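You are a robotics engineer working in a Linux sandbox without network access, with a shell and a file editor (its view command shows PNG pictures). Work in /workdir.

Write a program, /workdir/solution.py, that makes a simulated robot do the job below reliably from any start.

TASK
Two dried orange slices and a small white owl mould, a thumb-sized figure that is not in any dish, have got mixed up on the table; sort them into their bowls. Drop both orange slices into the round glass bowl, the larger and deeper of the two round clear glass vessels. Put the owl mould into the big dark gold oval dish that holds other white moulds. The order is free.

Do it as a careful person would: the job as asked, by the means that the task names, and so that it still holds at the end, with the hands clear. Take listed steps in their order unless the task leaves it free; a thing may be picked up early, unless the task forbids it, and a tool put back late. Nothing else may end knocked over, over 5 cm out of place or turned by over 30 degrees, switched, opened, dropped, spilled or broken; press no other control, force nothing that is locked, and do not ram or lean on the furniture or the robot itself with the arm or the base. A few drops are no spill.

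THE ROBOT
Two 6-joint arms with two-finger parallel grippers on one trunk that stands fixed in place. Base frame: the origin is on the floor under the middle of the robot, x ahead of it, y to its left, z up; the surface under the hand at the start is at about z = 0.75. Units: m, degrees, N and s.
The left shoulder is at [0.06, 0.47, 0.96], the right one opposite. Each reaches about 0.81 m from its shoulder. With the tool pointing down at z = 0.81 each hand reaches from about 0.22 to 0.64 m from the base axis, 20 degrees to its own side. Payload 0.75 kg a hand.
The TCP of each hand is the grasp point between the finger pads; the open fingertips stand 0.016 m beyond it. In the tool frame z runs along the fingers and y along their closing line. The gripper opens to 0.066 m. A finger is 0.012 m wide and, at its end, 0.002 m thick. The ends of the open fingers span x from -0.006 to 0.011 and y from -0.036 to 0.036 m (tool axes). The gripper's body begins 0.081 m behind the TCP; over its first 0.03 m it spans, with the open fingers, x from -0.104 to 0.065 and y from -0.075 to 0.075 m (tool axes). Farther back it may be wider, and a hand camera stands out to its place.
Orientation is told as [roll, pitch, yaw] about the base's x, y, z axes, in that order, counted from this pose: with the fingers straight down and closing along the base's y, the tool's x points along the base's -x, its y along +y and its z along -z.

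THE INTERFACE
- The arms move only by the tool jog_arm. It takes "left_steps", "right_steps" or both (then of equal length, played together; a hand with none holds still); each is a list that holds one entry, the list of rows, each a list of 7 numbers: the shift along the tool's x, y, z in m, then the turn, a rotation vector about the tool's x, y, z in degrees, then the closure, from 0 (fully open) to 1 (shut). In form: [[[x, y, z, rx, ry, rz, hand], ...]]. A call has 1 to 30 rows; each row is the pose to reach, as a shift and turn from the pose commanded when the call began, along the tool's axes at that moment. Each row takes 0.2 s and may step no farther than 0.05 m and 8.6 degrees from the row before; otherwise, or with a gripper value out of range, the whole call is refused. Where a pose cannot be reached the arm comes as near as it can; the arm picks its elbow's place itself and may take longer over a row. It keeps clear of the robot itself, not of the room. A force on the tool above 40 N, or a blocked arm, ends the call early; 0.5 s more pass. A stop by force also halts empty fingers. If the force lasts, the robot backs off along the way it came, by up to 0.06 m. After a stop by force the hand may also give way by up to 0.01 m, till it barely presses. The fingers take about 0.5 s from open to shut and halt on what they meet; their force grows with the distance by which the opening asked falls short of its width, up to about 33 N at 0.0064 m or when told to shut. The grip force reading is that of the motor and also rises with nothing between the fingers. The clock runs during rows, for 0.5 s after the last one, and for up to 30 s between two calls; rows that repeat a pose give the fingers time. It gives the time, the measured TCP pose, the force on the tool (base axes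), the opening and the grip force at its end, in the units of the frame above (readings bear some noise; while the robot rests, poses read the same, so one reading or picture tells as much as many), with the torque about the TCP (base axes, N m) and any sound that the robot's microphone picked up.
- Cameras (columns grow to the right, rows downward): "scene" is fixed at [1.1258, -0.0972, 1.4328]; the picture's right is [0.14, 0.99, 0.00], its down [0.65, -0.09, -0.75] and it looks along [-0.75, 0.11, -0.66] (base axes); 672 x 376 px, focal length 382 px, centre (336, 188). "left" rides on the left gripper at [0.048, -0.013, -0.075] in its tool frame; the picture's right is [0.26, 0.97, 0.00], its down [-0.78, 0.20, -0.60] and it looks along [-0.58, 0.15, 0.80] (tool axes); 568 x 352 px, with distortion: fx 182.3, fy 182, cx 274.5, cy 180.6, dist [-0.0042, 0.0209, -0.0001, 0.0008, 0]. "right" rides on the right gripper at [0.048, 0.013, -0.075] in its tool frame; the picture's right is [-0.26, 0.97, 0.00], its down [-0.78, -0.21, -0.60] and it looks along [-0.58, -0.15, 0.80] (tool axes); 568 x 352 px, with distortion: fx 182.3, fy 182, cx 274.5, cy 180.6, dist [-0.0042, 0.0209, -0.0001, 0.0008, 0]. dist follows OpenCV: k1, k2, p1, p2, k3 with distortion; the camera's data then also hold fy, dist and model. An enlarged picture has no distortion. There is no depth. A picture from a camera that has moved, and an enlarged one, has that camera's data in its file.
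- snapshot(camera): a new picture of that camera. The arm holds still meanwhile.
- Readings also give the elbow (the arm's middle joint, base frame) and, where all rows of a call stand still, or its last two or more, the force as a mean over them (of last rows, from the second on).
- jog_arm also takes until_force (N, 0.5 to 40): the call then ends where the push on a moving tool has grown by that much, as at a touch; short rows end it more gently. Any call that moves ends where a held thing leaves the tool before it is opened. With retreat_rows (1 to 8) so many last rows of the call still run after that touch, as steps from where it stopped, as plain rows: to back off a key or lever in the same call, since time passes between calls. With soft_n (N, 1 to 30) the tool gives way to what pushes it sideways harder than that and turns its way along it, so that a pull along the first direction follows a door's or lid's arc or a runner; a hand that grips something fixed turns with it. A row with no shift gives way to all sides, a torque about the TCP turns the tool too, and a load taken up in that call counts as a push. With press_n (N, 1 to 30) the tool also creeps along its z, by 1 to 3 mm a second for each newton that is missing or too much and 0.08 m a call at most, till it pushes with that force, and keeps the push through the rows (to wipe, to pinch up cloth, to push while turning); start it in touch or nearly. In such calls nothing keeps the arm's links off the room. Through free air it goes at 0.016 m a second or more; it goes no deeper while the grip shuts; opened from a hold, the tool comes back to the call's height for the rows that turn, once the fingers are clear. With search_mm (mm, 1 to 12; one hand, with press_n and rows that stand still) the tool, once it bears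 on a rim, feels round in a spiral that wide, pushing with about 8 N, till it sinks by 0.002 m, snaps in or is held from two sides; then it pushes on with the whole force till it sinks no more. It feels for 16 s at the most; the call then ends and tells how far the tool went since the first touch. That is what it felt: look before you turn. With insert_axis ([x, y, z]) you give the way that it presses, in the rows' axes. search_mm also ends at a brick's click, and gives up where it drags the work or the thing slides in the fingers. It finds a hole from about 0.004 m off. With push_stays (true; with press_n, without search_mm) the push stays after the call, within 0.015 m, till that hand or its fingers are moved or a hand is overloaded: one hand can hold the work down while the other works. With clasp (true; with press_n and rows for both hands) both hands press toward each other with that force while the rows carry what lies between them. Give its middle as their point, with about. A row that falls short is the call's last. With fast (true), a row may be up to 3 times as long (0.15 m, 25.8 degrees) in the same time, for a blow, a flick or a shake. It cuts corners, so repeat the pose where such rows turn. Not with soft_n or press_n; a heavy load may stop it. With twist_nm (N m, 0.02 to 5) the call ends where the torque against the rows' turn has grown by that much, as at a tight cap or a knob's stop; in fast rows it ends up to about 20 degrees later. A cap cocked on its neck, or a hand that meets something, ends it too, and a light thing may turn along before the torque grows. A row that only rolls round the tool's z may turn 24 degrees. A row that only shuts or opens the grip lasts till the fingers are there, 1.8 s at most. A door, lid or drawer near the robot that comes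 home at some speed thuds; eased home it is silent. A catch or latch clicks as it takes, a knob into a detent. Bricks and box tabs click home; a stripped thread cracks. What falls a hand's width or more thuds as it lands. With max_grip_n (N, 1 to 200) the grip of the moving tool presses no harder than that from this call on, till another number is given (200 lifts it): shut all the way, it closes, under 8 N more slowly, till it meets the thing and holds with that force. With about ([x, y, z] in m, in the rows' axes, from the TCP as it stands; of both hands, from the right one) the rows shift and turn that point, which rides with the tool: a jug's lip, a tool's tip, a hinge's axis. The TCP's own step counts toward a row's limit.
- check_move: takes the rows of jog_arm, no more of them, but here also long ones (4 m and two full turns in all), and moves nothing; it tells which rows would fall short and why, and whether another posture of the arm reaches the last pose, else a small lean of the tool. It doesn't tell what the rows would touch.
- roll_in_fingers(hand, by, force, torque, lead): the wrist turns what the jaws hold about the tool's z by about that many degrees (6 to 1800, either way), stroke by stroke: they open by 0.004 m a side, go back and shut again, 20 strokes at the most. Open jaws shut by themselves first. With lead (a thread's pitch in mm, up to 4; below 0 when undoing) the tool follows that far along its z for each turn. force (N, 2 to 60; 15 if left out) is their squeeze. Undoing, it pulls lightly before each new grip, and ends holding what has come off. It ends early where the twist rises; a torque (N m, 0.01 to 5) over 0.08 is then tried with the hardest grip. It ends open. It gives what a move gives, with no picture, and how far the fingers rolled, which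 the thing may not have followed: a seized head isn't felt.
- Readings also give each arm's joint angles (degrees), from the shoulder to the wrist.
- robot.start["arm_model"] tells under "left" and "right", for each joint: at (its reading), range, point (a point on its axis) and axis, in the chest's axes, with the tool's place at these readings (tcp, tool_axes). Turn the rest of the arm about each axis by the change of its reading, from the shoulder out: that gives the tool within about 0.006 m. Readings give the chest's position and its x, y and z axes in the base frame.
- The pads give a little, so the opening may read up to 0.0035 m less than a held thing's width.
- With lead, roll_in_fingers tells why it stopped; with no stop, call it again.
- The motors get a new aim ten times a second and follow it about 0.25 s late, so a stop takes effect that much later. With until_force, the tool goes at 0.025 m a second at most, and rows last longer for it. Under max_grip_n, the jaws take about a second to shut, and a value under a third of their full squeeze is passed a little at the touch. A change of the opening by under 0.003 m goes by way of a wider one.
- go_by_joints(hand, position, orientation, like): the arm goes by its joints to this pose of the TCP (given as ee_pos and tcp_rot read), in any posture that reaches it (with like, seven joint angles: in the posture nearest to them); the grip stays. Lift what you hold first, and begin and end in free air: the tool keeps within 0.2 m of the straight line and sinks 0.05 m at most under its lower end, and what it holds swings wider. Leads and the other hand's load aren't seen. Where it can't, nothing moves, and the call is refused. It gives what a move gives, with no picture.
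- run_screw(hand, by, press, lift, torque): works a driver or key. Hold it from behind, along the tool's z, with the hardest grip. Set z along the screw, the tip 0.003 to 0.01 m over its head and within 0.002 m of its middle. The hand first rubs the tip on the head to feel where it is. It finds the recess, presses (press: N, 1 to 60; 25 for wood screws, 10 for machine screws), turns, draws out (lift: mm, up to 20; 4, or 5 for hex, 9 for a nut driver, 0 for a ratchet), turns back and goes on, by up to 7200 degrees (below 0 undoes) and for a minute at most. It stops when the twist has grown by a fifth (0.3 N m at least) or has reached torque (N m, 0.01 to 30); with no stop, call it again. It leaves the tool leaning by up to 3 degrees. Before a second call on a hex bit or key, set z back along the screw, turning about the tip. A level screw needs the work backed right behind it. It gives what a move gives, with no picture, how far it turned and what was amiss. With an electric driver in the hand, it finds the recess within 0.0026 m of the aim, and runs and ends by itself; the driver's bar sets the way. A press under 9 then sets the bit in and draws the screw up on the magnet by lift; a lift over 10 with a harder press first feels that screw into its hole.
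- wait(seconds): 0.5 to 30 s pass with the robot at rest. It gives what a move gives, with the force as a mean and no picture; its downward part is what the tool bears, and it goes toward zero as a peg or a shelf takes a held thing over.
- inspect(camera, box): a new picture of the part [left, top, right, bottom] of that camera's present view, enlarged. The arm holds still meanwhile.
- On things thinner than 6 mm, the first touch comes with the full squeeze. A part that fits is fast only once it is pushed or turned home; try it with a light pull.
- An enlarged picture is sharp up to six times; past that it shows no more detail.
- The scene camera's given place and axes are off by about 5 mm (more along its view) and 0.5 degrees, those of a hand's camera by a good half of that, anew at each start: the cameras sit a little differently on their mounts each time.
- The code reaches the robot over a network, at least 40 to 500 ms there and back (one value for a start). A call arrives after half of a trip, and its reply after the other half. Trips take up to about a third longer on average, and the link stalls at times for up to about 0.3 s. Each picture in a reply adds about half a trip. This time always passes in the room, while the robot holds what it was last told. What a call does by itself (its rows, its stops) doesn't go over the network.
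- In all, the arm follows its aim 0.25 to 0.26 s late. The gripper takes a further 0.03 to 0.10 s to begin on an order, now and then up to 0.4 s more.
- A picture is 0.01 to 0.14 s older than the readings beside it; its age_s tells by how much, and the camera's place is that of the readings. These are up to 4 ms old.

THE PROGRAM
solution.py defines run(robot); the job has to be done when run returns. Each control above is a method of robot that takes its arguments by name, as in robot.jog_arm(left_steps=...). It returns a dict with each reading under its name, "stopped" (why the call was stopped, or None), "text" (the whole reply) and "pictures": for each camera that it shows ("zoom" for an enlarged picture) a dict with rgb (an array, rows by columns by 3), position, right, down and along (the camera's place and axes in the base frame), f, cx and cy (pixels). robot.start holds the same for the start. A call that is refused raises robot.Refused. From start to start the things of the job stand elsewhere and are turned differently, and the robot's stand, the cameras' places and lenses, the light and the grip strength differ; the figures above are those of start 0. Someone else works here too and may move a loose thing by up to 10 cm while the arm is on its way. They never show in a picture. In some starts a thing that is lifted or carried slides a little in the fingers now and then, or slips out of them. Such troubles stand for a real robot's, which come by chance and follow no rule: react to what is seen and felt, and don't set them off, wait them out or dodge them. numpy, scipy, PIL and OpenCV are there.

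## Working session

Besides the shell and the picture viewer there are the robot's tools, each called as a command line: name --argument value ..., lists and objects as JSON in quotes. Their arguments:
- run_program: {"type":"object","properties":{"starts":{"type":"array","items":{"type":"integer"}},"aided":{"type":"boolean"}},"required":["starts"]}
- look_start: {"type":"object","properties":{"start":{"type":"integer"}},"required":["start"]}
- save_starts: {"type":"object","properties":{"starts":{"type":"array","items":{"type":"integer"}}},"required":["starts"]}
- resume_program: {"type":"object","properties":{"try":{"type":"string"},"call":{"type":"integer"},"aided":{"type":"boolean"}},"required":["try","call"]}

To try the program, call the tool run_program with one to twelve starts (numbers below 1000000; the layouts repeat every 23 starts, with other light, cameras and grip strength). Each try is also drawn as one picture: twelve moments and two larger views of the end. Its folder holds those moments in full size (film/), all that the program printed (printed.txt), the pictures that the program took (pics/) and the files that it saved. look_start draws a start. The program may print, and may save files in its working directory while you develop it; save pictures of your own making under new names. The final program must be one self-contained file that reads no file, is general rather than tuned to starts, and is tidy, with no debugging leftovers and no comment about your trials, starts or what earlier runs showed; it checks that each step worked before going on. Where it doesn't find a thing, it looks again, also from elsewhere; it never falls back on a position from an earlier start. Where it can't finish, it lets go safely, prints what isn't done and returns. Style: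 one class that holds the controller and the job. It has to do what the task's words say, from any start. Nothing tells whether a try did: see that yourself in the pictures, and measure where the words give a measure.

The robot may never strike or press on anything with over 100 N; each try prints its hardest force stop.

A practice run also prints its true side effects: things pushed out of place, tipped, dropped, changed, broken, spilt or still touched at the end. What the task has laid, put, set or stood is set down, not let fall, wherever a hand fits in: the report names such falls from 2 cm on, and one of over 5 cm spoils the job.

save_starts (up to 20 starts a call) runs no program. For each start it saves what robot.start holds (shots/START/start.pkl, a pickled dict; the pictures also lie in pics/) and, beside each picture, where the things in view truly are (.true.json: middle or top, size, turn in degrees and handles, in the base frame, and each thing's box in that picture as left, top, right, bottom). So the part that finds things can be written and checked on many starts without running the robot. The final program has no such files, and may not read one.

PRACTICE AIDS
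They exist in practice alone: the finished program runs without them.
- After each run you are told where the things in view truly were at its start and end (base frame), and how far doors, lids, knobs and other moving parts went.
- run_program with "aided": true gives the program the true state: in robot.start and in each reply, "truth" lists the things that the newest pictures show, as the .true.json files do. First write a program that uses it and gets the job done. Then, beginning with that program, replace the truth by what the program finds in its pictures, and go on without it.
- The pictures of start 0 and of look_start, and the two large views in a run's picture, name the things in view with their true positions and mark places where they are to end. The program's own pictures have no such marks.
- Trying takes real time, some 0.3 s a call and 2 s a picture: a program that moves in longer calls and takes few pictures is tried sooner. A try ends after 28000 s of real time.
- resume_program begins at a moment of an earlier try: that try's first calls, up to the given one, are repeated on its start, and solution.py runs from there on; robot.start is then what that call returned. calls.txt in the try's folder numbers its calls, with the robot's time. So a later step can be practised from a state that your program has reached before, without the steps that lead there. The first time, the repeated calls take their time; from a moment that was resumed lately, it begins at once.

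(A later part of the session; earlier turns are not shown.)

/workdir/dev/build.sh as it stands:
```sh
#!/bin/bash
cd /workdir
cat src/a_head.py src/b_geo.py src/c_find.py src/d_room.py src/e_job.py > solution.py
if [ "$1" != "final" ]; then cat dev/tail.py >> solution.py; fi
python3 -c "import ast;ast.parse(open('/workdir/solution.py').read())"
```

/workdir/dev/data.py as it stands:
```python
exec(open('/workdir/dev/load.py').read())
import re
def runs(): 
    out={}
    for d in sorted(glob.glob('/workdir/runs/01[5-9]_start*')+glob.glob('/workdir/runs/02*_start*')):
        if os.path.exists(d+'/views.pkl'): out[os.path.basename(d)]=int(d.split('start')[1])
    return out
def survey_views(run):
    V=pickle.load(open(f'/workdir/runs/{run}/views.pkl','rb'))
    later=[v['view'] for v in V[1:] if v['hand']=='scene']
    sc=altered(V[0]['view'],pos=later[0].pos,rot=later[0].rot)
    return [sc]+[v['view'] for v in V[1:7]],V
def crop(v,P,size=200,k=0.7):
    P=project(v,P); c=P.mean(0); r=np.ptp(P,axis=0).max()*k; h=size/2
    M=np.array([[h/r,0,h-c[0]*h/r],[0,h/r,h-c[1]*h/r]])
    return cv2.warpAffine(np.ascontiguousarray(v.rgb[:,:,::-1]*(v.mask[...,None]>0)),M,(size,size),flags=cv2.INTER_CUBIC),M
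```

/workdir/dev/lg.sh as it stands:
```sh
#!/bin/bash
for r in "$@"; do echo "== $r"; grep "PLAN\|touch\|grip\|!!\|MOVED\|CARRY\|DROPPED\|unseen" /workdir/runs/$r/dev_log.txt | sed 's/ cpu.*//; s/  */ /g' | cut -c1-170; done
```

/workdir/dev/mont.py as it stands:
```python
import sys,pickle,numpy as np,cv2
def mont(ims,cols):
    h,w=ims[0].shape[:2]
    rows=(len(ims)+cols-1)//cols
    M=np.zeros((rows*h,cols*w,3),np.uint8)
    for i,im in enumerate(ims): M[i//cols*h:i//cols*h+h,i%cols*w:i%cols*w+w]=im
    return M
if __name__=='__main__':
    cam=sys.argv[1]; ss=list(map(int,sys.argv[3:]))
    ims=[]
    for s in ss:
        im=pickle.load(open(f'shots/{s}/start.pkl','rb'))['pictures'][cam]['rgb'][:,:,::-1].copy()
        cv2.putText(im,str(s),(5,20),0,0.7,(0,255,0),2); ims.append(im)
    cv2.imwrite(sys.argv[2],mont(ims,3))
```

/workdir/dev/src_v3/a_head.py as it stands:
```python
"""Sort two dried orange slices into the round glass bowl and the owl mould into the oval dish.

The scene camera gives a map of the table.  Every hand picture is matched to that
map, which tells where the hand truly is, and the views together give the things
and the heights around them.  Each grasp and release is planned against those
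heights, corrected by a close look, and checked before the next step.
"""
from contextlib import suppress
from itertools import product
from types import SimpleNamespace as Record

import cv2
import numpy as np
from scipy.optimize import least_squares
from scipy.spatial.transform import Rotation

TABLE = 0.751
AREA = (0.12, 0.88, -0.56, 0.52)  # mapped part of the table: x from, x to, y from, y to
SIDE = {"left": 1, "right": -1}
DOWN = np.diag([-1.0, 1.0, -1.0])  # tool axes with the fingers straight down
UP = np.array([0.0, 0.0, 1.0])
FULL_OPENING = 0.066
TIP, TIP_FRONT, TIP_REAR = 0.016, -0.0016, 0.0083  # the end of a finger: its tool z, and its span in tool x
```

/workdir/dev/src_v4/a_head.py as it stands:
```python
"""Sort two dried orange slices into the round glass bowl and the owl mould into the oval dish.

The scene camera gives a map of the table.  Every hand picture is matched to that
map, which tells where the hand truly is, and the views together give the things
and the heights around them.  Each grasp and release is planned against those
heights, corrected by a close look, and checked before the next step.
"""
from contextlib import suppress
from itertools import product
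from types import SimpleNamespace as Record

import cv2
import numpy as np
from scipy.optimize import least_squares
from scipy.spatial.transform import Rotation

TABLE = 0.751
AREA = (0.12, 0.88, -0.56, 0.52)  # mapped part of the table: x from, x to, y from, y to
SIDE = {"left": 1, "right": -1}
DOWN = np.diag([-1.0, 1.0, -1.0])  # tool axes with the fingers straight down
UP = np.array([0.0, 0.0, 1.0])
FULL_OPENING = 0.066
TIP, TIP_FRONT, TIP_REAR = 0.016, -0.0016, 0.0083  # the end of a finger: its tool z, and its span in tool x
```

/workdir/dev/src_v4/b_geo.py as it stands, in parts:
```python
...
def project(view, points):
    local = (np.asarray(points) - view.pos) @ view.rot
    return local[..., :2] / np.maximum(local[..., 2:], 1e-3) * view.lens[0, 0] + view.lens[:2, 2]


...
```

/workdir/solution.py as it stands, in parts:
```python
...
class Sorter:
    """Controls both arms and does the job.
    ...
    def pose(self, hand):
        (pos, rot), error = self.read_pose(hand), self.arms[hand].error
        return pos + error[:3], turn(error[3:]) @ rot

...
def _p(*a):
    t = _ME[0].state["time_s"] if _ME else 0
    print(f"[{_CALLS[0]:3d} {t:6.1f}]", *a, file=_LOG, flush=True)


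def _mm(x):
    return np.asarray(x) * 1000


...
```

```bash
cd /workdir && cat > dev/tail_drop.py <<'EOF'


# dev only: let the owl go in mid carry, once, to exercise the recovery
_send = Sorter.send; _DONE = []


def _drop_send(self, hand, aims, **k):
    arm = self.arms[hand]
    if arm.load and arm.load.thing.kind == "owl" and len(aims) > 12 and not _DONE:
        _DONE.append(1)
        share = 0.25 + 0.4 * ((self.pose(hand)[0][0] * 1e4) % 1)
        cut = int(share * len(aims))
        _send(self, hand, aims[:cut], **k)
        _p("  FORCED DROP at", _mm(self.pose(hand)[0]))
        arm.closure = 0.3
        _send(self, hand, aims[cut:cut + 4], **k)
        raise RuntimeError("forced drop")
    return _send(self, hand, aims, **k)


Sorter.send = _drop_send
EOF
dev/build.sh && cat dev/tail_drop.py >> solution.py && grep -h "CARRY" runs/019*/dev_log.txt | cut -c1-200 | head -20
```

```text
[ 42  100.9]   CARRY [339. 131. 816.] [481. 236. 816.] [512. 226. 816.] [512. 226. 840.] [651. 184. 840.] [651. 184. 834.]
[105  212.5]   CARRY [375. 106. 805.] [376.  86. 805.] [376.  86. 832.] [ 383. -110.  857.] [ 391. -326.  923.] [ 391. -326.  923.]
[108  221.1]   CARRY [ 393. -327.  931.] [ 389. -326.  927.] [ 384. -325.  923.] [ 384. -325.  923.]
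[188  376.1]   CARRY [ 337. -143.  891.] [ 409. -222.  891.] [ 389. -327.  923.] [ 389. -327.  923.]
[ 43   87.2]   CARRY [372.  39. 811.] [451. 227. 811.] [469. 224. 811.] [469. 224. 840.] [652. 192. 840.] [652. 192. 834.]
[103  169.6]   CARRY [ 340. -116.  805.] [ 454. -184.  805.] [ 450. -195.  805.] [ 450. -195.  863.] [ 413. -310.  923.] [ 413. -310.  923.]
[147  250.4]   CARRY [ 440. -183.  891.] [ 440. -250.  891.] [ 410. -311.  923.] [ 410. -311.  923.]
[187  308.9]   CARRY [316.  26. 801.] [ 365. -142.  801.] [ 373. -172.  801.] [ 373. -172.  867.] [ 413. -310.  923.] [ 413. -310.  923.]
[ 50   89.3]   CARRY [297.  47. 819.] [429. 261. 819.] [515. 232. 819.] [515. 232. 846.] [667. 180. 846.] [667. 180. 834.]
[103  158.6]   CARRY [314. -14. 804.] [ 388. -146.  804.] [ 399. -154.  804.] [ 399. -154.  862.] [ 513. -230.  923.] [ 513. -230.  923.]
[175  270.4]   CARRY [ 438. -212.  866.] [ 474. -230.  866.] [ 514. -230.  923.] [ 514. -230.  923.]
[177  274.6]   CARRY [ 515. -229.  919.] [ 516. -235.  921.] [ 517. -240.  923.] [ 517. -240.  923.]
[ 55  111.1]   CARRY [416. 113. 812.] [424. 125. 812.] [424. 125. 846.] [503. 240. 846.] [646. 184. 846.] [646. 184. 834.]
[110  198.2]   CARRY [354.  66. 797.] [367. -92. 797.] [ 375. -104.  797.] [ 375. -104.  859.] [ 450. -226.  923.] [ 450. -226.  923.]
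[153  270.1]   CARRY [335. -33. 801.] [ 370. -143.  801.] [ 370. -143.  854.] [ 370. -143.  854.] [ 451. -226.  923.] [ 451. -226.  923.]
[ 49   88.4]   CARRY [355. 148. 816.] [488. 289. 816.] [534. 262. 816.] [534. 262. 840.] [655. 190. 840.] [655. 190. 834.]
[107  167.7]   CARRY [355.  97. 799.] [ 357. -101.  799.] [ 400. -132.  799.] [ 400. -132.  872.] [ 516. -217.  923.] [ 516. -217.  923.]
[156  255.9]   CARRY [ 375. -110.  891.] [ 487. -107.  891.] [ 515. -215.  923.] [ 515. -215.  923.]
[194  311.1]   CARRY [298.   5. 802.] [ 320. -191.  802.] [ 373. -197.  802.] [ 373. -197.  873.] [ 516. -212.  923.] [ 516. -212.  923.]
[ 46   89.8]   CARRY [398. 165. 818.] [502. 285. 818.] [515. 278. 818.] [515. 278. 846.] [642. 210. 846.] [642. 210. 834.]
```

run_program --starts '[1,3,9,14]'

```text
start 1: the program ran to its end; ended at 1062 s after 546 calls; force stops 0; side effects: none; picture: runs/020_start1/film.png
truly, at the start (base frame, m): owl mould middle [0.32, 0.044, 0.779], turned -65.0 degrees; oval dish middle [0.589, 0.283, 0.77], turned -55.0 degrees; dried orange slice middle [0.461, -0.041, 0.753], turned -137.0 degrees; round glass bowl middle [0.611, -0.209, 0.787], turned 141.0 degrees; dried orange slice middle [0.385, -0.028, 0.753], turned 78.0 degrees; fragrance bottle cap middle [0.469, 0.191, 0.806], turned -53.0 degrees; paper cup middle [0.497, 0.128, 0.796], turned 153.0 degrees; fragrance bottle middle [0.469, 0.191, 0.78], turned -53.0 degrees; paper towel middle [0.231, 0.223, 0.751], its own corners [[0.233, 0.068, 0.754], [0.387, 0.219, 0.753], [0.229, 0.378, 0.757], [0.075, 0.228, 0.754]], 100% lying open; paper towel middle [0.23, 0.238, 0.75], its own corners [[0.289, 0.094, 0.75], [0.371, 0.303, 0.75], [0.171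, 0.382, 0.752], [0.089, 0.173, 0.748]], 100% lying open; square glass middle [0.537, 0.042, 0.78], turned -48.0 degrees; place mat middle [0.55, -0.017, 0.751], turned -45.0 degrees; pipette middle [0.588, -0.031, 0.758], turned 78.0 degrees; long candle wick middle [0.6, 0.082, 0.757], turned -40.0 degrees; wooden wick holder middle [0.575, -0.012, 0.752], turned 83.0 degrees; leaf mould middle [0.631, 0.228, 0.755], turned -5.0 degrees
truly, at the end (base frame, m): owl mould middle [0.335, 0.175, 0.779], turned -35.0 degrees; oval dish middle [0.589, 0.283, 0.77], turned -55.0 degrees; dried orange slice middle [0.612, -0.211, 0.757], turned -136.0 degrees; round glass bowl middle [0.611, -0.208, 0.787], turned 141.0 degrees; dried orange slice middle [0.616, -0.207, 0.761], turned 58.0 degrees; paper towel middle [0.23, 0.238, 0.75], its own corners [[0.289, 0.094, 0.75], [0.371, 0.304, 0.75], [0.171, 0.382, 0.752], [0.089, 0.173, 0.748]], 100% lying open; paper towel middle [0.23, 0.223, 0.751], its own corners [[0.232, 0.068, 0.754], [0.386, 0.219, 0.753], [0.229, 0.379, 0.757], [0.075, 0.228, 0.754]], 100% lying open; place mat middle [0.001, 0.494, 0.751], turned -45.0 degrees; fragrance bottle cap middle [0.47, 0.193, 0.806], turned -53.0 degrees; fragrance bottle middle [0.47, 0.193, 0.78], turned -53.0 degrees; chocolate bar mould middle [0.346, 0.499, 0.753], turned -25.0 degrees
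Looking again: forced drop
Looking again: no hand can take the owl to its place
Looking again: no hand can take the owl to its place
Looking again: no hand can take the owl to its place
Looking again: no hand can take the owl to its place
Looking again: no hand can take the owl to its place
Looking again: no hand can take the owl to its place
Looking again: no hand can take the owl to its place
Looking again: no hand can take the owl to its place
Looking again: no hand can take the owl to its place
Looking again: no hand can take the owl to its place
Looking again: no hand can take the owl to its place
Looking again: no hand can take the owl to its place
Looking again: no hand can take the owl to its place
Not done: 1 owl not seen to go into the dish.

start 3: the program ran to its end; ended at 320 s after 179 calls; force stops 0; side effects: none; picture: runs/020_start3/film.png
truly, at the start (base frame, m): owl mould middle [0.368, 0.112, 0.779], turned 96.0 degrees; oval dish middle [0.667, 0.184, 0.77], turned -100.0 degrees; dried orange slice middle [0.313, -0.047, 0.753], turned 62.0 degrees; round glass bowl middle [0.345, -0.172, 0.787], turned 160.0 degrees; dried orange slice middle [0.331, 0.024, 0.753], turned -132.0 degrees; paper cup middle [0.492, 0.139, 0.796], turned 108.0 degrees; square glass middle [0.46, 0.05, 0.78], turned -93.0 degrees; fragrance bottle cap middle [0.517, 0.204, 0.806], turned -98.0 degrees; pipette middle [0.444, -0.038, 0.758], turned 33.0 degrees; fragrance bottle middle [0.517, 0.204, 0.78], turned -98.0 degrees; place mat middle [0.427, -0.001, 0.751], turned -90.0 degrees; wooden wick holder middle [0.448, -0.015, 0.752], turned 38.0 degrees; taper candle middle [0.663, -0.053, 0.962], turned -90.0 degrees; long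 candle wick middle [0.532, 0.034, 0.757], turned -85.0 degrees; paper towel middle [0.371, 0.394, 0.751], its own corners [[0.262, 0.283, 0.754], [0.478, 0.281, 0.753], [0.48, 0.505, 0.757], [0.264, 0.508, 0.754]], 100% lying open; tealight glass middle [0.503, -0.29, 0.764], turned -90.0 degrees
truly, at the end (base frame, m): owl mould middle [0.666, 0.24, 0.766], turned -102.0 degrees; oval dish middle [0.666, 0.184, 0.77], turned -99.0 degrees; dried orange slice middle [0.34, -0.168, 0.757], turned 49.0 degrees; round glass bowl middle [0.342, -0.168, 0.787], turned 160.0 degrees; dried orange slice middle [0.34, -0.173, 0.761], turned -146.0 degrees; paper towel middle [0.371, 0.394, 0.751], its own corners [[0.262, 0.283, 0.754], [0.478, 0.281, 0.753], [0.48, 0.505, 0.756], [0.264, 0.508, 0.754]], 100% lying open; paper towel middle [0.381, 0.405, 0.75], its own corners [[0.321, 0.262, 0.75], [0.527, 0.352, 0.75], [0.441, 0.549, 0.752], [0.235, 0.459, 0.748]], 100% lying open
Looking again: forced drop

start 9: the program ran to its end; ended at 507 s after 300 calls; force stops 0; side effects: none; picture: runs/020_start9/film.png
truly, at the start (base frame, m): owl mould middle [0.405, 0.134, 0.779], turned 97.0 degrees; oval dish middle [0.667, 0.134, 0.77], turned -100.0 degrees; dried orange slice middle [0.403, 0.07, 0.753], turned 11.0 degrees; round glass bowl middle [0.523, -0.234, 0.787], turned -163.0 degrees; dried orange slice middle [0.342, -0.21, 0.753], turned 58.0 degrees; pipette middle [0.444, -0.088, 0.758], turned 33.0 degrees; paper cup middle [0.492, 0.089, 0.796], turned 108.0 degrees; place mat middle [0.427, -0.051, 0.751], turned -90.0 degrees; wooden wick holder middle [0.448, -0.065, 0.752], turned 38.0 degrees; fragrance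 bottle cap middle [0.517, 0.154, 0.806], turned -98.0 degrees; square glass middle [0.46, 0.0, 0.78], turned -93.0 degrees; taper candle middle [0.663, -0.103, 0.962], turned -90.0 degrees; fragrance bottle middle [0.517, 0.154, 0.78], turned -98.0 degrees; tealight glass middle [0.503, -0.34, 0.764], turned -90.0 degrees; paper towel middle [0.371, 0.344, 0.751], its own corners [[0.262, 0.233, 0.754], [0.478, 0.231, 0.753], [0.48, 0.455, 0.757], [0.264, 0.458, 0.754]], 100% lying open; paper towel middle [0.381, 0.355, 0.75], its own corners [[0.321, 0.212, 0.75], [0.527, 0.302, 0.75], [0.441, 0.499, 0.752], [0.235, 0.409, 0.748]], 100% lying open
truly, at the end (base frame, m): owl mould middle [0.645, 0.184, 0.766], turned -110.0 degrees; oval dish middle [0.667, 0.134, 0.77], turned -100.0 degrees; dried orange slice middle [0.522, -0.231, 0.761], turned 135.0 degrees; round glass bowl middle [0.525, -0.228, 0.787], turned -163.0 degrees; dried orange slice middle [0.528, -0.227, 0.757], turned 71.0 degrees; paper towel middle [0.371, 0.344, 0.751], its own corners [[0.262, 0.233, 0.754], [0.478, 0.231, 0.752], [0.48, 0.455, 0.756], [0.264, 0.458, 0.754]], 100% lying open; paper towel middle [0.381, 0.355, 0.75], its own corners [[0.321, 0.212, 0.75], [0.527, 0.302, 0.75], [0.441, 0.499, 0.752], [0.235, 0.409, 0.748]], 100% lying open; pipette middle [0.447, -0.082, 0.758], turned 33.0 degrees
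Looking again: forced drop
Looking again: the right arm was stopped: stopped in row 11 (right hand): the held thing left the tool; the commanded pose is now the measured one
Looking again: the right arm was stopped: stopped in row 20 (right hand): the held thing left the tool; the commanded pose is now the measured one

start 14: the program ran to its end; ended at 366 s after 214 calls; force stops 0; side effects: none; picture: runs/020_start14/film.png
truly, at the start (base frame, m): owl mould middle [0.313, 0.076, 0.779], turned -145.0 degrees; oval dish middle [0.617, 0.134, 0.77], turned -100.0 degrees; dried orange slice middle [0.263, -0.055, 0.753], turned 106.0 degrees; round glass bowl middle [0.423, -0.208, 0.787], turned 102.0 degrees; dried orange slice middle [0.279, -0.149, 0.753], turned 152.0 degrees; paper cup middle [0.442, 0.089, 0.796], turned 108.0 degrees; fragrance bottle cap middle [0.467, 0.154, 0.806], turned -98.0 degrees; square glass middle [0.41, 0.0, 0.78], turned -93.0 degrees; fragrance bottle middle [0.467, 0.154, 0.78], turned -98.0 degrees; pipette middle [0.394, -0.088, 0.758], turned 33.0 degrees; place mat middle [0.377, -0.051, 0.751], turned -90.0 degrees; long candle wick middle [0.482, -0.016, 0.757], turned -85.0 degrees; wooden wick holder middle [0.398, -0.065, 0.752], turned 38.0 degrees; taper candle middle [0.613, -0.103, 0.962], turned -90.0 degrees; paper towel middle [0.321, 0.344, 0.751], its own corners [[0.212, 0.233, 0.754], [0.428, 0.231, 0.753], [0.43, 0.456, 0.757], [0.214, 0.458, 0.754]], 100% lying open; paper towel middle [0.331, 0.355, 0.75], its own corners [[0.271, 0.212, 0.75], [0.477, 0.302, 0.75], [0.391, 0.499, 0.752], [0.185, 0.409, 0.748]], 100% lying open
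truly, at the end (base frame, m): owl mould middle [0.589, 0.177, 0.779], turned -158.0 degrees; oval dish middle [0.617, 0.134, 0.77], turned -100.0 degrees; dried orange slice middle [0.429, -0.207, 0.757], turned 137.0 degrees; round glass bowl middle [0.43, -0.207, 0.787], turned 102.0 degrees; dried orange slice middle [0.431, -0.208, 0.761], turned 102.0 degrees; paper towel middle [0.321, 0.344, 0.751], its own corners [[0.212, 0.233, 0.754], [0.428, 0.231, 0.753], [0.43, 0.456, 0.757], [0.214, 0.458, 0.754]], 100% lying open; paper towel middle [0.331, 0.355, 0.75], its own corners [[0.271, 0.212, 0.75], [0.477, 0.302, 0.75], [0.391, 0.499, 0.752], [0.185, 0.409, 0.748]], 100% lying open; pipette middle [0.401, -0.087, 0.758], turned 33.0 degrees; fragrance bottle cap middle [0.472, 0.156, 0.806], turned -98.0 degrees; paper cup middle [0.447, 0.09, 0.796], turned 108.0 degrees; place mat middle [0.384, -0.049, 0.751], turned -90.0 degrees
Looking again: the owl is not seen where it was
Looking again: forced drop
```

```bash
cd /workdir && ls runs | tail -5 && grep "STOCK\|PLAN\|FORCED\|!!\|unseen\|CARRY" runs/020_start1/dev_log.txt | sed 's/ cpu.*//; s/  */ /g' | cut -c1-330 | head -24; for s in 3 9 14; do echo == $s; grep "STOCK\|PLAN\|FORCED\|!!\|touch\|grip" runs/020_start$s/dev_log.txt | sed 's/ cpu.*//; s/  */ /g; s/ | .*//' | cut -c1-190; done
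```

```text
019_start7
020_start1
020_start14
020_start3
020_start9
[ 38 36.6] STOCK {'owl': 1, 'slice': 2} standing_owl(319,44 y0 s1.55) large_slice(458,-40 y0 s1.97) small_slice(383,-26 y0 s1.49) | candle(750,115 y0 s1.75) dish(584,284 y126 s1.54) bowl(609,-205 y0 s1.73) cup(493,128 y0 s1.55) bottle(466,190 y0 s1.38) square_glass(533,44 y43 s2.16)
[ 38 36.6] PLAN standing_owl(319,44 y0 s1.55) left pos[319.5 41.8 778.2] lean6 gap22 cost0.3 head-59 -> pos[545.6 268.7 778.2] lean6 gap9 cost2.5 head37
[ 48 84.8] CARRY [316. 46. 810.] [342. 249. 810.] [416. 256. 810.] [416. 256. 845.] [546. 269. 845.] [546. 269. 833.]
[ 49 87.1] FORCED DROP at [334.1 172.8 812.3]
[ 50 88.5] !! glide RuntimeError('forced drop') [0.0461, 0.066]
[ 50 88.5] !! travel RuntimeError('forced drop') [0.0461, 0.066]
[ 80 132.2] STOCK {'owl': 1, 'slice': 2} large_slice(458,-39 y0 s1.99) small_slice(382,-26 y0 s1.88) | candle(750,115 y0 s1.75) dish(584,284 y126 s1.54) bowl(609,-205 y0 s1.73) cup(493,129 y0 s1.55) bottle(466,190 y0 s1.38) square_glass(533,44 y43 s2.16)
[ 80 132.2] PLAN large_slice(458,-39 y0 s1.99) right pos[459.3 -38.4 768.4] lean12 gap22 cost0.7 head25 -> pos[ 608.9 -204.8 844.8] lean18 gap22 cost0.8 head26
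[101 178.3] CARRY [459. -39. 802.] [ 523. -127. 802.] [ 523. -127. 854.] [ 523. -127. 854.] [ 587. -216. 921.] [ 587. -216. 921.]
[103 183.6] CARRY [ 585. -214. 920.] [ 587. -219. 920.] [ 589. -223. 921.] [ 589. -223. 921.]
[140 238.8] STOCK {'owl': 1, 'slice': 1} small_slice(382,-25 y0 s1.47) | candle(750,115 y0 s1.76) dish(584,284 y126 s1.54) bowl(609,-204 y0 s1.73) cup(493,129 y0 s1.55) bottle(466,192 y0 s1.38) square_glass(532,45 y43 s2.16)
[140 238.8] PLAN small_slice(382,-25 y0 s1.47) right pos[382.9 -22.7 767.8] lean6 gap22 cost0.4 head69 -> pos[ 609.4 -203.8 844.8] lean18 gap22 cost0.8 head26
[148 266.4] unseen small_slice(383,-25 y0 s1.47) large_slice(382,-28 y0 s0.29)
[148 266.4] unseen small_slice(383,-25 y0 s1.47) large_slice(382,-28 y0 s0.29)
[149 269.2] PLAN small_slice(445,-58 y0 s1.47) right pos[446.7 -56.7 767.8] lean6 gap22 cost0.4 head47 -> pos[ 609.4 -203.8 844.8] lean18 gap22 cost0.8 head26
[171 298.1] CARRY [448. -57. 806.] [ 518. -136. 806.] [ 518. -136. 856.] [ 518. -136. 856.] [ 587. -215. 921.] [ 587. -215. 921.]
[208 356.5] STOCK {'owl': 1, 'slice': 0} lying_owl(769,370 y133 s0.96) | candle(750,115 y0 s1.75) dish(584,284 y126 s1.54) bowl(608,-204 y0 s1.73) cup(493,129 y0 s1.55) bottle(466,192 y0 s1.38) square_glass(533,45 y43 s2.16)
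[208 356.5] !! plan RuntimeError('no hand can take the owl to its place') [0.0602, 0.0458]
[234 410.9] STOCK {'owl': 1, 'slice': 0} lying_owl(768,370 y133 s0.96) | candle(750,115 y0 s1.75) dish(584,284 y126 s1.54) bowl(608,-204 y0 s1.73) cup(493,129 y0 s1.55) bottle(466,192 y0 s1.38) square_glass(533,45 y43 s2.16)
[234 410.9] !! plan RuntimeError('no hand can take the owl to its place') [0.0602, 0.0458]
[260 464.1] STOCK {'owl': 1, 'slice': 0} lying_owl(769,370 y133 s0.96) | candle(750,115 y0 s1.75) dish(584,284 y126 s1.54) bowl(608,-204 y0 s1.73) cup(493,129 y0 s1.55) bottle(466,192 y0 s1.38) square_glass(533,45 y43 s2.16)
[260 464.1] !! plan RuntimeError('no hand can take the owl to its place') [0.0602, 0.0458]
[286 516.8] STOCK {'owl': 1, 'slice': 0} lying_owl(768,370 y133 s0.96) | candle(750,115 y0 s1.75) dish(584,284 y126 s1.54) bowl(608,-204 y0 s1.73) cup(493,129 y0 s1.55) bottle(466,192 y0 s1.38) square_glass(533,45 y43 s2.16)
[286 516.8] !! plan RuntimeError('no hand can take the owl to its place') [0.0602, 0.0458]
== 3
[ 28 37.3] STOCK {'owl': 1, 'slice': 2} standing_owl(368,110 y0 s1.65) large_slice(315,-48 y0 s1.97) small_slice(332,22 y0 s1.80)
[ 28 37.3] PLAN standing_owl(368,110 y0 s1.65) left pos[369.2 109.1 778.6] lean18 gap22 cost0.6 head-49 -> pos[640.3 209.8 778.6] lean18 gap16 cost1.6 head-21
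[ 39 86.6] grip 0.015 w28.8 f12.5
[ 41 92.1] FORCED DROP at [480.5 265.9 854. ]
[ 42 93.5] !! glide RuntimeError('forced drop') [0.046, 0.0659]
[ 42 93.5] !! travel RuntimeError('forced drop') [0.046, 0.0659]
[ 44 96.9] grip 0.06 w60.1 f0.1
[ 67 137.5] STOCK {'owl': 1, 'slice': 2} lying_owl(489,228 y102 s1.49) large_slice(315,-48 y0 s1.98) small_slice(332,22 y0 s1.75)
[ 67 137.5] PLAN lying_owl(489,228 y102 s1.49) left pos[489.3 226.3 772.8] lean24 gap12 cost2.1 head-72 -> pos[664. 239.4 772.8] lean24 gap12 cost2.4 head-36
[ 76 168.2] grip 0.015 w28.3 f12.5
[ 96 195.0] touch [664. 239.4 770.5] miss[0.1 0.6 2.7] rot[ 0.2 0.3 -0.1] F[-23.7 7.9 8.1] w28.5
[ 97 196.8] grip 0.0425 w42.4 f0.1
[104 206.3] STOCK {'owl': 0, 'slice': 2} large_slice(315,-48 y0 s1.66) small_slice(332,22 y0 s1.53)
[104 206.3] PLAN large_slice(315,-48 y0 s1.66) right pos[316.2 -45.6 767. ] lean0 gap22 cost0.3 head59 -> pos[ 348.8 -171.1 843. ] lean0 gap22 cost0.3 head46
[121 230.9] touch [316.2 -45.6 767. ] miss[ 0.5 0.6 -0.8] rot[-0.1 -0.2 -0.1] F[-5.4 -9.3 6.6] w49.7
[122 233.3] grip 0.028 w34.8 f3.2
[130 248.3] grip 0.048799999999999996 w48.5 f0.1
[138 255.3] STOCK {'owl': 0, 'slice': 1} small_slice(331,24 y0 s1.53)
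[138 255.3] PLAN small_slice(331,24 y0 s1.53) right pos[332.2 26.6 767.8] lean6 gap22 cost0.4 head61 -> pos[ 346.8 -168.1 843. ] lean0 gap22 cost0.3 head46
[158 287.2] touch [332.2 26.6 767.8] miss[ 0.1 0.6 -0.3] rot[ 0.3 -0.1 -0.1] F[-4.1 -5.5 5.8] w49.6
[159 289.6] grip 0.028 w31.7 f3.5
[169 307.0] grip 0.0457 w46.1 f0.0
[179 319.7] STOCK {'owl': 0, 'slice': 0}
== 9
[ 32 36.4] STOCK {'owl': 1, 'slice': 2} standing_owl(405,136 y0 s1.55) large_slice(404,73 y0 s1.99) small_slice(342,-205 y0 s1.82)
[ 32 36.4] PLAN standing_owl(405,136 y0 s1.55) left pos[405.7 134.8 778.8] lean24 gap22 cost0.9 head-66 -> pos[650.5 191.5 778.8] lean24 gap12 cost2.5 head-33
[ 45 87.6] grip 0.015 w29.1 f13.7
[ 47 91.3] FORCED DROP at [465.6 210.6 817.3]
[ 48 92.7] !! glide RuntimeError('forced drop') [0.0459, 0.066]
[ 48 92.7] !! travel RuntimeError('forced drop') [0.0459, 0.066]
[ 50 96.1] grip 0.0599 w59.9 f0.0
[ 75 137.3] STOCK {'owl': 1, 'slice': 2} lying_owl(492,241 y50 s1.51) large_slice(404,74 y0 s1.99) small_slice(342,-205 y0 s1.83)
[ 75 137.3] PLAN lying_owl(492,241 y50 s1.51) left pos[490.7 239.2 772.8] lean24 gap22 cost1.5 head-124 -> pos[650.7 179.9 772.8] lean24 gap9 cost3.5 head-18
[ 87 172.4] grip 0.015 w29.6 f13.9
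[111 203.3] touch [650.7 179.9 774.3] miss[ 1.4 -0.6 5. ] rot[-0. -0.1 -0.2] F[-16. 8.5 8.9] w29.6
[112 205.1] grip 0.0436 w43.3 f0.1
[121 214.5] STOCK {'owl': 0, 'slice': 2} large_slice(404,73 y0 s1.65) small_slice(342,-206 y0 s1.57)
[121 214.5] PLAN large_slice(404,73 y0 s1.65) right pos[402.2 72.6 769. ] lean30 gap12 cost4.3 head12 -> pos[ 527. -227.5 843. ] lean0 gap22 cost0.3 head27
[141 244.4] touch [401.7 72.6 769. ] miss[-0.3 -1.5 -0.3] rot[-0.2 -0.2 -0. ] F[ -5.3 -11.9 6.5] w49.9
[142 247.0] grip 0.028 w34.0 f4.2
[144 251.8] !! glide RuntimeError('the right arm was stopped: stopped in row 11 (right hand): the held thing left the tool; the commanded pose is now the measured one') [0.0433, 0.0278]
[144 251.8] !! travel RuntimeError('the right arm was stopped: stopped in row 11 (right hand): the held thing left the tool; the commanded pose is now the measured one') [0.0433, 0.0278]
[144 251.8] !! drop_into_bowl RuntimeError('the right arm was stopped: stopped in row 11 (right hand): the held thing left the tool; the commanded pose is now the measured one') [0.0433, 0.0
[146 255.2] grip 0.0418 w41.8 f0.1
[171 296.2] STOCK {'owl': 0, 'slice': 2} small_slice(343,-208 y0 s1.82) large_slice(411,21 y0 s1.75)
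[171 296.2] PLAN small_slice(343,-208 y0 s1.82) right pos[ 345.5 -205.2 767. ] lean0 gap22 cost0.3 head43 -> pos[ 528. -228.5 843. ] lean0 gap22 cost0.3 head27
[178 316.9] PLAN small_slice(416,-197 y0 s1.82) right pos[ 419.2 -196.1 767. ] lean0 gap22 cost0.3 head15 -> pos[ 528. -228.5 843. ] lean0 gap22 cost0.3 head27
[194 337.1] touch [ 419.2 -197.1 767. ] miss[-1.4 -1.4 -1.3] rot[-0. 0.4 -0.2] F[-7.3 -6.3 8.5] w50.1
[195 340.2] grip 0.028 w33.0 f3.1
[203 353.8] grip 0.045899999999999996 w45.9 f0.1
[213 362.2] STOCK {'owl': 0, 'slice': 1} large_slice(412,28 y0 s1.47)
[213 362.2] PLAN large_slice(412,28 y0 s1.47) right pos[411.3 28.1 769. ] lean24 gap12 cost3.5 head-6 -> pos[ 528. -223.4 843. ] lean0 gap22 cost0.3 head28
[231 391.4] touch [411.8 27.6 769. ] miss[ 1.3 -0.4 -0.6] rot[-0. -0.1 -0.2] F[-10.8 -20. 5.9] w50.0
[232 393.6] grip 0.028 w35.9 f2.6
[234 400.1] !! glide RuntimeError('the right arm was stopped: stopped in row 20 (right hand): the held thing left the tool; the commanded pose is now the measured one') [0.0433, 0.0283]
[234 400.1] !! travel RuntimeError('the right arm was stopped: stopped in row 20 (right hand): the held thing left the tool; the commanded pose is now the measured one') [0.0433, 0.0283]
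[234 400.1] !! drop_into_bowl RuntimeError('the right arm was stopped: stopped in row 20 (right hand): the held thing left the tool; the commanded pose is now the measured one') [0.0433, 0.0
[236 403.5] grip 0.0423 w42.1 f0.0
[261 444.7] STOCK {'owl': 0, 'slice': 1} large_slice(476,-182 y0 s1.91)
[261 444.7] PLAN large_slice(476,-182 y0 s1.91) right pos[ 474.9 -181.1 769. ] lean24 gap12 cost3.1 head-33 -> pos[ 528.5 -221.9 843. ] lean0 gap22 cost0.3 head28
[279 478.9] touch [ 474.9 -181.1 769. ] miss[ 0.8 -0.1 -0.6] rot[0.1 0.1 0.1] F[-1.8 -0.9 8.2] w50.0
[280 481.3] grip 0.028 w36.6 f3.3
[290 498.4] grip 0.0491 w49.0 f0.0
[300 506.7] STOCK {'owl': 0, 'slice': 0}
== 14
[ 32 35.9] STOCK {'owl': 1, 'slice': 2} standing_owl(316,70 y0 s1.41) large_slice(266,-60 y0 s1.98) small_slice(283,-155 y0 s1.62)
[ 32 35.9] PLAN standing_owl(316,70 y0 s1.41) left pos[316.5 68.4 778.6] lean18 gap22 cost0.6 head-57 -> pos[598.2 175.1 778.6] lean18 gap16 cost1.1 head-27
[ 36 74.4] !! has_moved RuntimeError('the owl is not seen where it was') [0.0517, 0.0658]
[ 62 116.1] STOCK {'owl': 1, 'slice': 2} standing_owl(356,-19 y0 s1.41) large_slice(266,-60 y0 s1.98) small_slice(283,-155 y0 s1.67)
[ 62 116.1] PLAN standing_owl(356,-19 y0 s1.41) left pos[357.9 -19. 778.6] lean18 gap12 cost1.9 head1 -> pos[598.2 175.1 778.6] lean18 gap16 cost1.1 head-27
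[ 72 148.7] grip 0.015 w28.3 f16.0
[ 74 153.2] FORCED DROP at [367.9 30.3 889.1]
[ 75 154.6] !! glide RuntimeError('forced drop') [0.0465, 0.0658]
[ 75 154.6] !! travel RuntimeError('forced drop') [0.0465, 0.0658]
[ 77 157.7] grip 0.0605 w60.4 f0.0
[102 198.2] STOCK {'owl': 1, 'slice': 2} standing_owl(362,31 y0 s1.30) large_slice(266,-60 y0 s1.98) small_slice(283,-155 y0 s1.67)
[102 198.2] PLAN standing_owl(362,31 y0 s1.30) left pos[363.7 30.2 778.6] lean18 gap16 cost1.1 head-25 -> pos[598.2 175.1 778.6] lean18 gap16 cost1.1 head-27
[114 229.8] grip 0.015 w28.6 f12.0
[136 258.1] touch [598.2 175.1 776. ] miss[-0.4 0.3 1. ] rot[ 0.3 0.2 -0.3] F[-14.8 8.6 6.1] w28.5
[137 259.8] grip 0.0425 w42.4 f0.0
[146 269.1] STOCK {'owl': 0, 'slice': 2} large_slice(266,-60 y0 s1.65) small_slice(283,-155 y0 s1.30)
[146 269.1] PLAN large_slice(266,-60 y0 s1.65) right pos[269.8 -59.8 767. ] lean0 gap16 cost0.9 head3 -> pos[ 430.7 -209.1 843. ] lean0 gap22 cost0.3 head35
[161 292.7] touch [270.3 -59.8 767. ] miss[-0. 1.2 -0.6] rot[ 0.3 0.1 -0. ] F[-0.7 1.5 9.4] w49.4
[162 295.6] grip 0.028 w35.9 f2.2
[170 309.9] grip 0.048799999999999996 w48.7 f0.0
[180 317.4] STOCK {'owl': 0, 'slice': 1} small_slice(284,-156 y0 s1.25)
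[180 317.4] PLAN small_slice(284,-156 y0 s1.25) right pos[ 284.3 -152.7 767. ] lean0 gap22 cost0.3 head84 -> pos[ 432.8 -210.6 843. ] lean0 gap22 cost0.3 head35
[195 339.9] touch [ 284.8 -152.7 767. ] miss[-0. -0.2 -0.5] rot[-0.1 0. -0.1] F[ 0. 0.1 10.2] w49.6
[196 343.2] grip 0.028 w33.8 f2.3
[204 357.4] grip 0.0465 w47.2 f0.1
[214 365.1] STOCK {'owl': 0, 'slice': 0}
```

View /workdir/runs/020_start1/film.png

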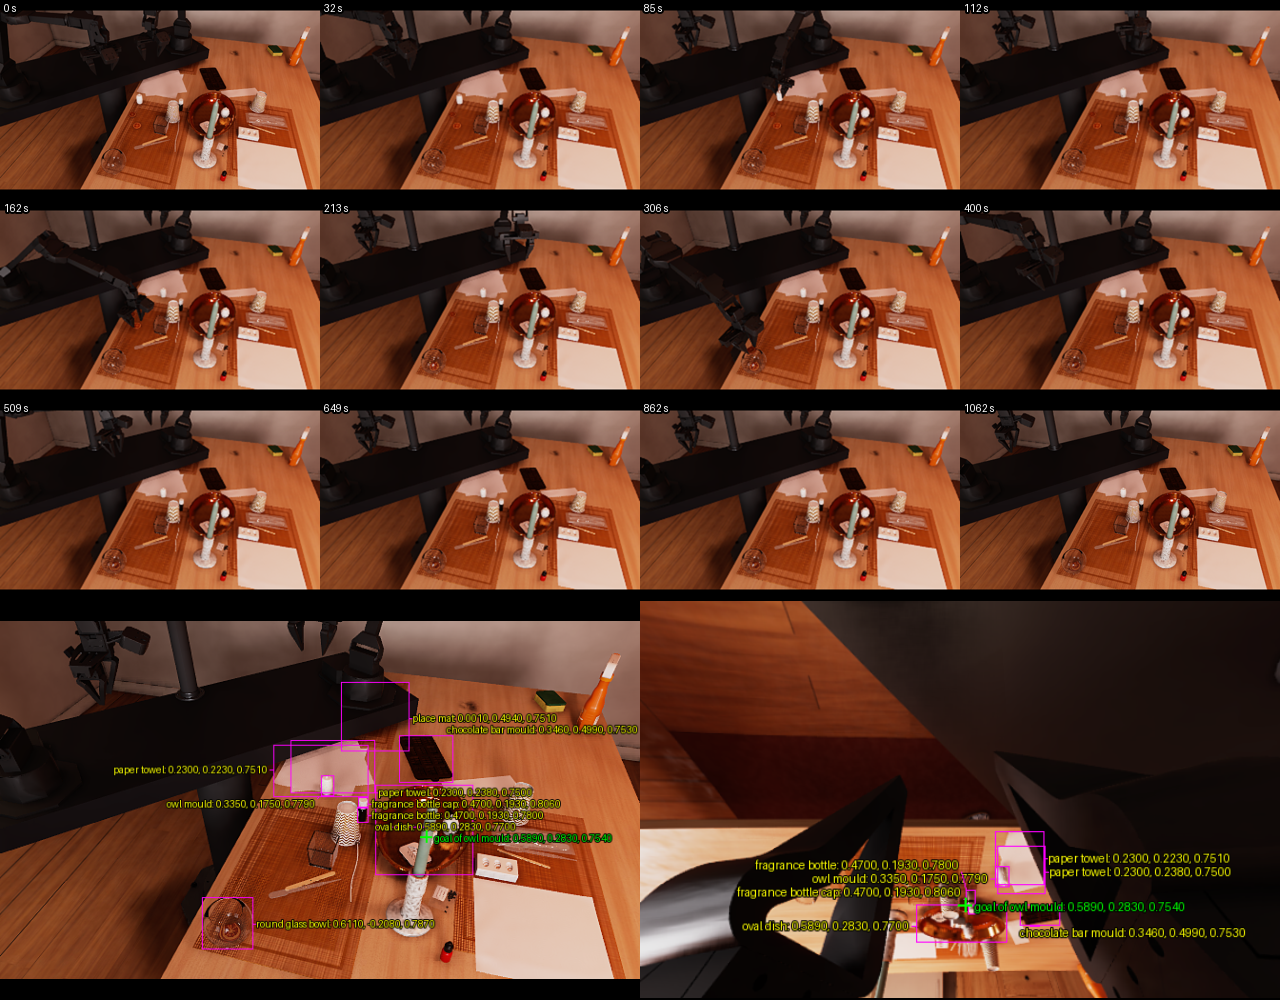

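```bash
cd /workdir && cat dev/vw.py; cat dev/ev2.py | head -60; python3 - <<'EOF'
import pickle,sys
sys.path.insert(0,'/workdir')
V=pickle.load(open('/workdir/runs/020_start1/views.pkl','rb'))
print([(i,v['call'],v['hand']) for i,v in enumerate(V)][:50])
EOF
```

```text
import sys,pickle,cv2,numpy as np
sys.path.insert(0,'/workdir/dev')
from mont import mont
V=pickle.load(open(f'/workdir/runs/{sys.argv[1]}/views.pkl','rb'))
ims=[]
for i in map(int,sys.argv[2:]):
    v=V[i]['view']; im=v.rgb[:,:,::-1].copy()
    if V[i]['hand']!='scene':
        c,_=cv2.findContours((v.mask==0).astype(np.uint8),cv2.RETR_LIST,cv2.CHAIN_APPROX_SIMPLE); cv2.drawContours(im,c,-1,(0,255,0),1)
    im=cv2.resize(im,(640,397)); cv2.putText(im,str(i),(5,20),0,0.7,(0,255,0),2); ims.append(im)
cv2.imwrite('/workdir/dev/a.png',mont(ims,min(len(ims),2 if len(ims)<=4 else 3)))
# all shapes on all layouts: lowest true scores, highest false ones
exec(open('/workdir/dev/data.py').read())
cv2.setNumThreads(1)
WORK=(0.17,0.80,-0.45,0.45)
N={**{k:'dried orange slice' for k in SHAPES if 'slice' in k},'standing owl':'owl mould','lying owl':'owl mould','bowl':'round glass bowl','dish':'oval dish','tealight glass':'tealight glass','square glass':'square glass','cup':'paper cup','bottle':'fragrance bottle','candle':'taper candle'}
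D=pickle.load(open('/workdir/dev/bowlset.pkl','rb'))
def layout(s,mask=True):
    V=[altered(d['v'],mask=d['v'].mask.copy()) for d in D if d['s']==s and d['kind'] in('scene','far')]
    if mask:
        c=find(V[:1],'candle',around(np.array(TC(s)),0.02))[0]
        for v in V: hide(v,placed(lathe((11,60),(11,300)),c.xy),0.004)
    return V
def TC(s):
    x=named(s,'oval dish')[0]['centre'][0]; return (x-0.004,-0.103)
def run(k,mode,mask=True,starts=range(23),label=''):
    tr=[];fa=[];err=[];t0=time.time()
    for s in starts:
        V=layout(s,mask); V=V if mode=='all' else V[:1]
        T=np.array([t['centre'][:2] for t in named(s,N[k])]+[[9,9]])
        if k=='tealight glass': T=np.array([[TC(s)[0]-0.16,-0.34],[9,9]])
        F=find(V,k,WORK,5)
        d=[np.linalg.norm(f.xy-T,axis=1).min() for f in F]
        if 'upturned' in k or 'lying' in k: pass
        else:
            t=[(f.score,e) for f,e in zip(F,d) if e<0.02]; tr.append((t[0][0] if t else 0,s)); err+= [(t[0][1]*1000,s)] if t else []
        fa+=[(f.score,s,f.xy) for f,e in zip(F,d) if e>0.03][:1]
    print(k,label,mode,'mask'*mask,f'{time.time()-t0:.0f}s true',' '.join(f'{a:.2f}({s})' for a,s in sorted(tr)[:4]),f'med {np.median([a for a,_ in tr] or [0]):.2f}','| err',' '.join(f'{a:.0f}({s})' for a,s in sorted(err)[::-1][:3]),
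          '| false',' '.join(f'{a:.2f}({s}:{xy[0]:.2f},{xy[1]:.2f})' for a,s,xy in sorted(fa,key=lambda f:-f[0])[:3]),flush=True)
def with_lines(k,pts=None):
    sh=SHAPES[k]; SHAPES[k]=altered(sh,outlines=sh.outlines+[(sh.outlines[0][0] if pts is None else pts,'lines',1)])
if __name__=='__main__': exec(sys.argv[1])
[(0, 11, 'scene'), (1, 38, 'scene'), (2, 38, 'left'), (3, 38, 'left'), (4, 38, 'left'), (5, 38, 'right'), (6, 38, 'right'), (7, 38, 'right'), (8, 40, 'left'), (9, 42, 'left'), (10, 44, 'left'), (11, 64, 'scene'), (12, 80, 'left'), (13, 80, 'left'), (14, 80, 'left'), (15, 80, 'right'), (16, 80, 'right'), (17, 80, 'right'), (18, 82, 'right'), (19, 84, 'right'), (20, 88, 'right'), (21, 103, 'right'), (22, 105, 'right'), (23, 107, 'right'), (24, 113, 'right'), (25, 124, 'scene'), (26, 140, 'left'), (27, 140, 'left'), (28, 140, 'left'), (29, 140, 'right'), (30, 140, 'right'), (31, 140, 'right'), (32, 142, 'right'), (33, 144, 'right'), (34, 148, 'right'), (35, 151, 'right'), (36, 153, 'right'), (37, 155, 'right'), (38, 173, 'right'), (39, 175, 'right'), (40, 181, 'right'), (41, 192, 'scene'), (42, 208, 'left'), (43, 208, 'left'), (44, 208, 'left'), (45, 208, 'right'), (46, 208, 'right'), (47, 208, 'right'), (48, 218, 'scene'), (49, 234, 'left')]
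```

```bash
cd /workdir && cat dev/data.py; cat > dev/crop.py <<'EOF'
import sys,pickle,cv2,numpy as np
sys.path.insert(0,'/workdir/dev')
exec(open('/workdir/src/a_head.py').read()+open('/workdir/src/b_geo.py').read())
from mont import mont
V=pickle.load(open(f'/workdir/runs/{sys.argv[1]}/views.pkl','rb'))
p=np.array([float(sys.argv[2]),float(sys.argv[3]),0.775]); ims=[]
for i in map(int,sys.argv[4:]):
    v=V[i]['view']; c=project(v,p); r=0.06*v.lens[0,0]/((p-v.pos)@v.rot[:,2]); s=160/r
    im=cv2.warpAffine(v.rgb[:,:,::-1].copy(),np.array([[s,0,160-s*c[0]],[0,s,160-s*c[1]]]),(320,320),flags=cv2.INTER_CUBIC)
    cv2.putText(im,str(i),(5,20),0,0.7,(0,255,0),2); ims.append(im)
cv2.imwrite('/workdir/dev/a.png',mont(ims,min(4,len(ims))))
EOF
python3 dev/crop.py 020_start1 0.335 0.175 11 12 13 14 15 16 17 25
```

```text
exec(open('/workdir/dev/load.py').read())
import re
def runs(): 
    out={}
    for d in sorted(glob.glob('/workdir/runs/01[5-9]_start*')+glob.glob('/workdir/runs/02*_start*')):
        if os.path.exists(d+'/views.pkl'): out[os.path.basename(d)]=int(d.split('start')[1])
    return out
def survey_views(run):
    V=pickle.load(open(f'/workdir/runs/{run}/views.pkl','rb'))
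    later=[v['view'] for v in V[1:] if v['hand']=='scene']
    sc=altered(V[0]['view'],pos=later[0].pos,rot=later[0].rot)
    return [sc]+[v['view'] for v in V[1:7]],V
def crop(v,P,size=200,k=0.7):
    P=project(v,P); c=P.mean(0); r=np.ptp(P,axis=0).max()*k; h=size/2
    M=np.array([[h/r,0,h-c[0]*h/r],[0,h/r,h-c[1]*h/r]])
    return cv2.warpAffine(np.ascontiguousarray(v.rgb[:,:,::-1]*(v.mask[...,None]>0)),M,(size,size),flags=cv2.INTER_CUBIC),M
```

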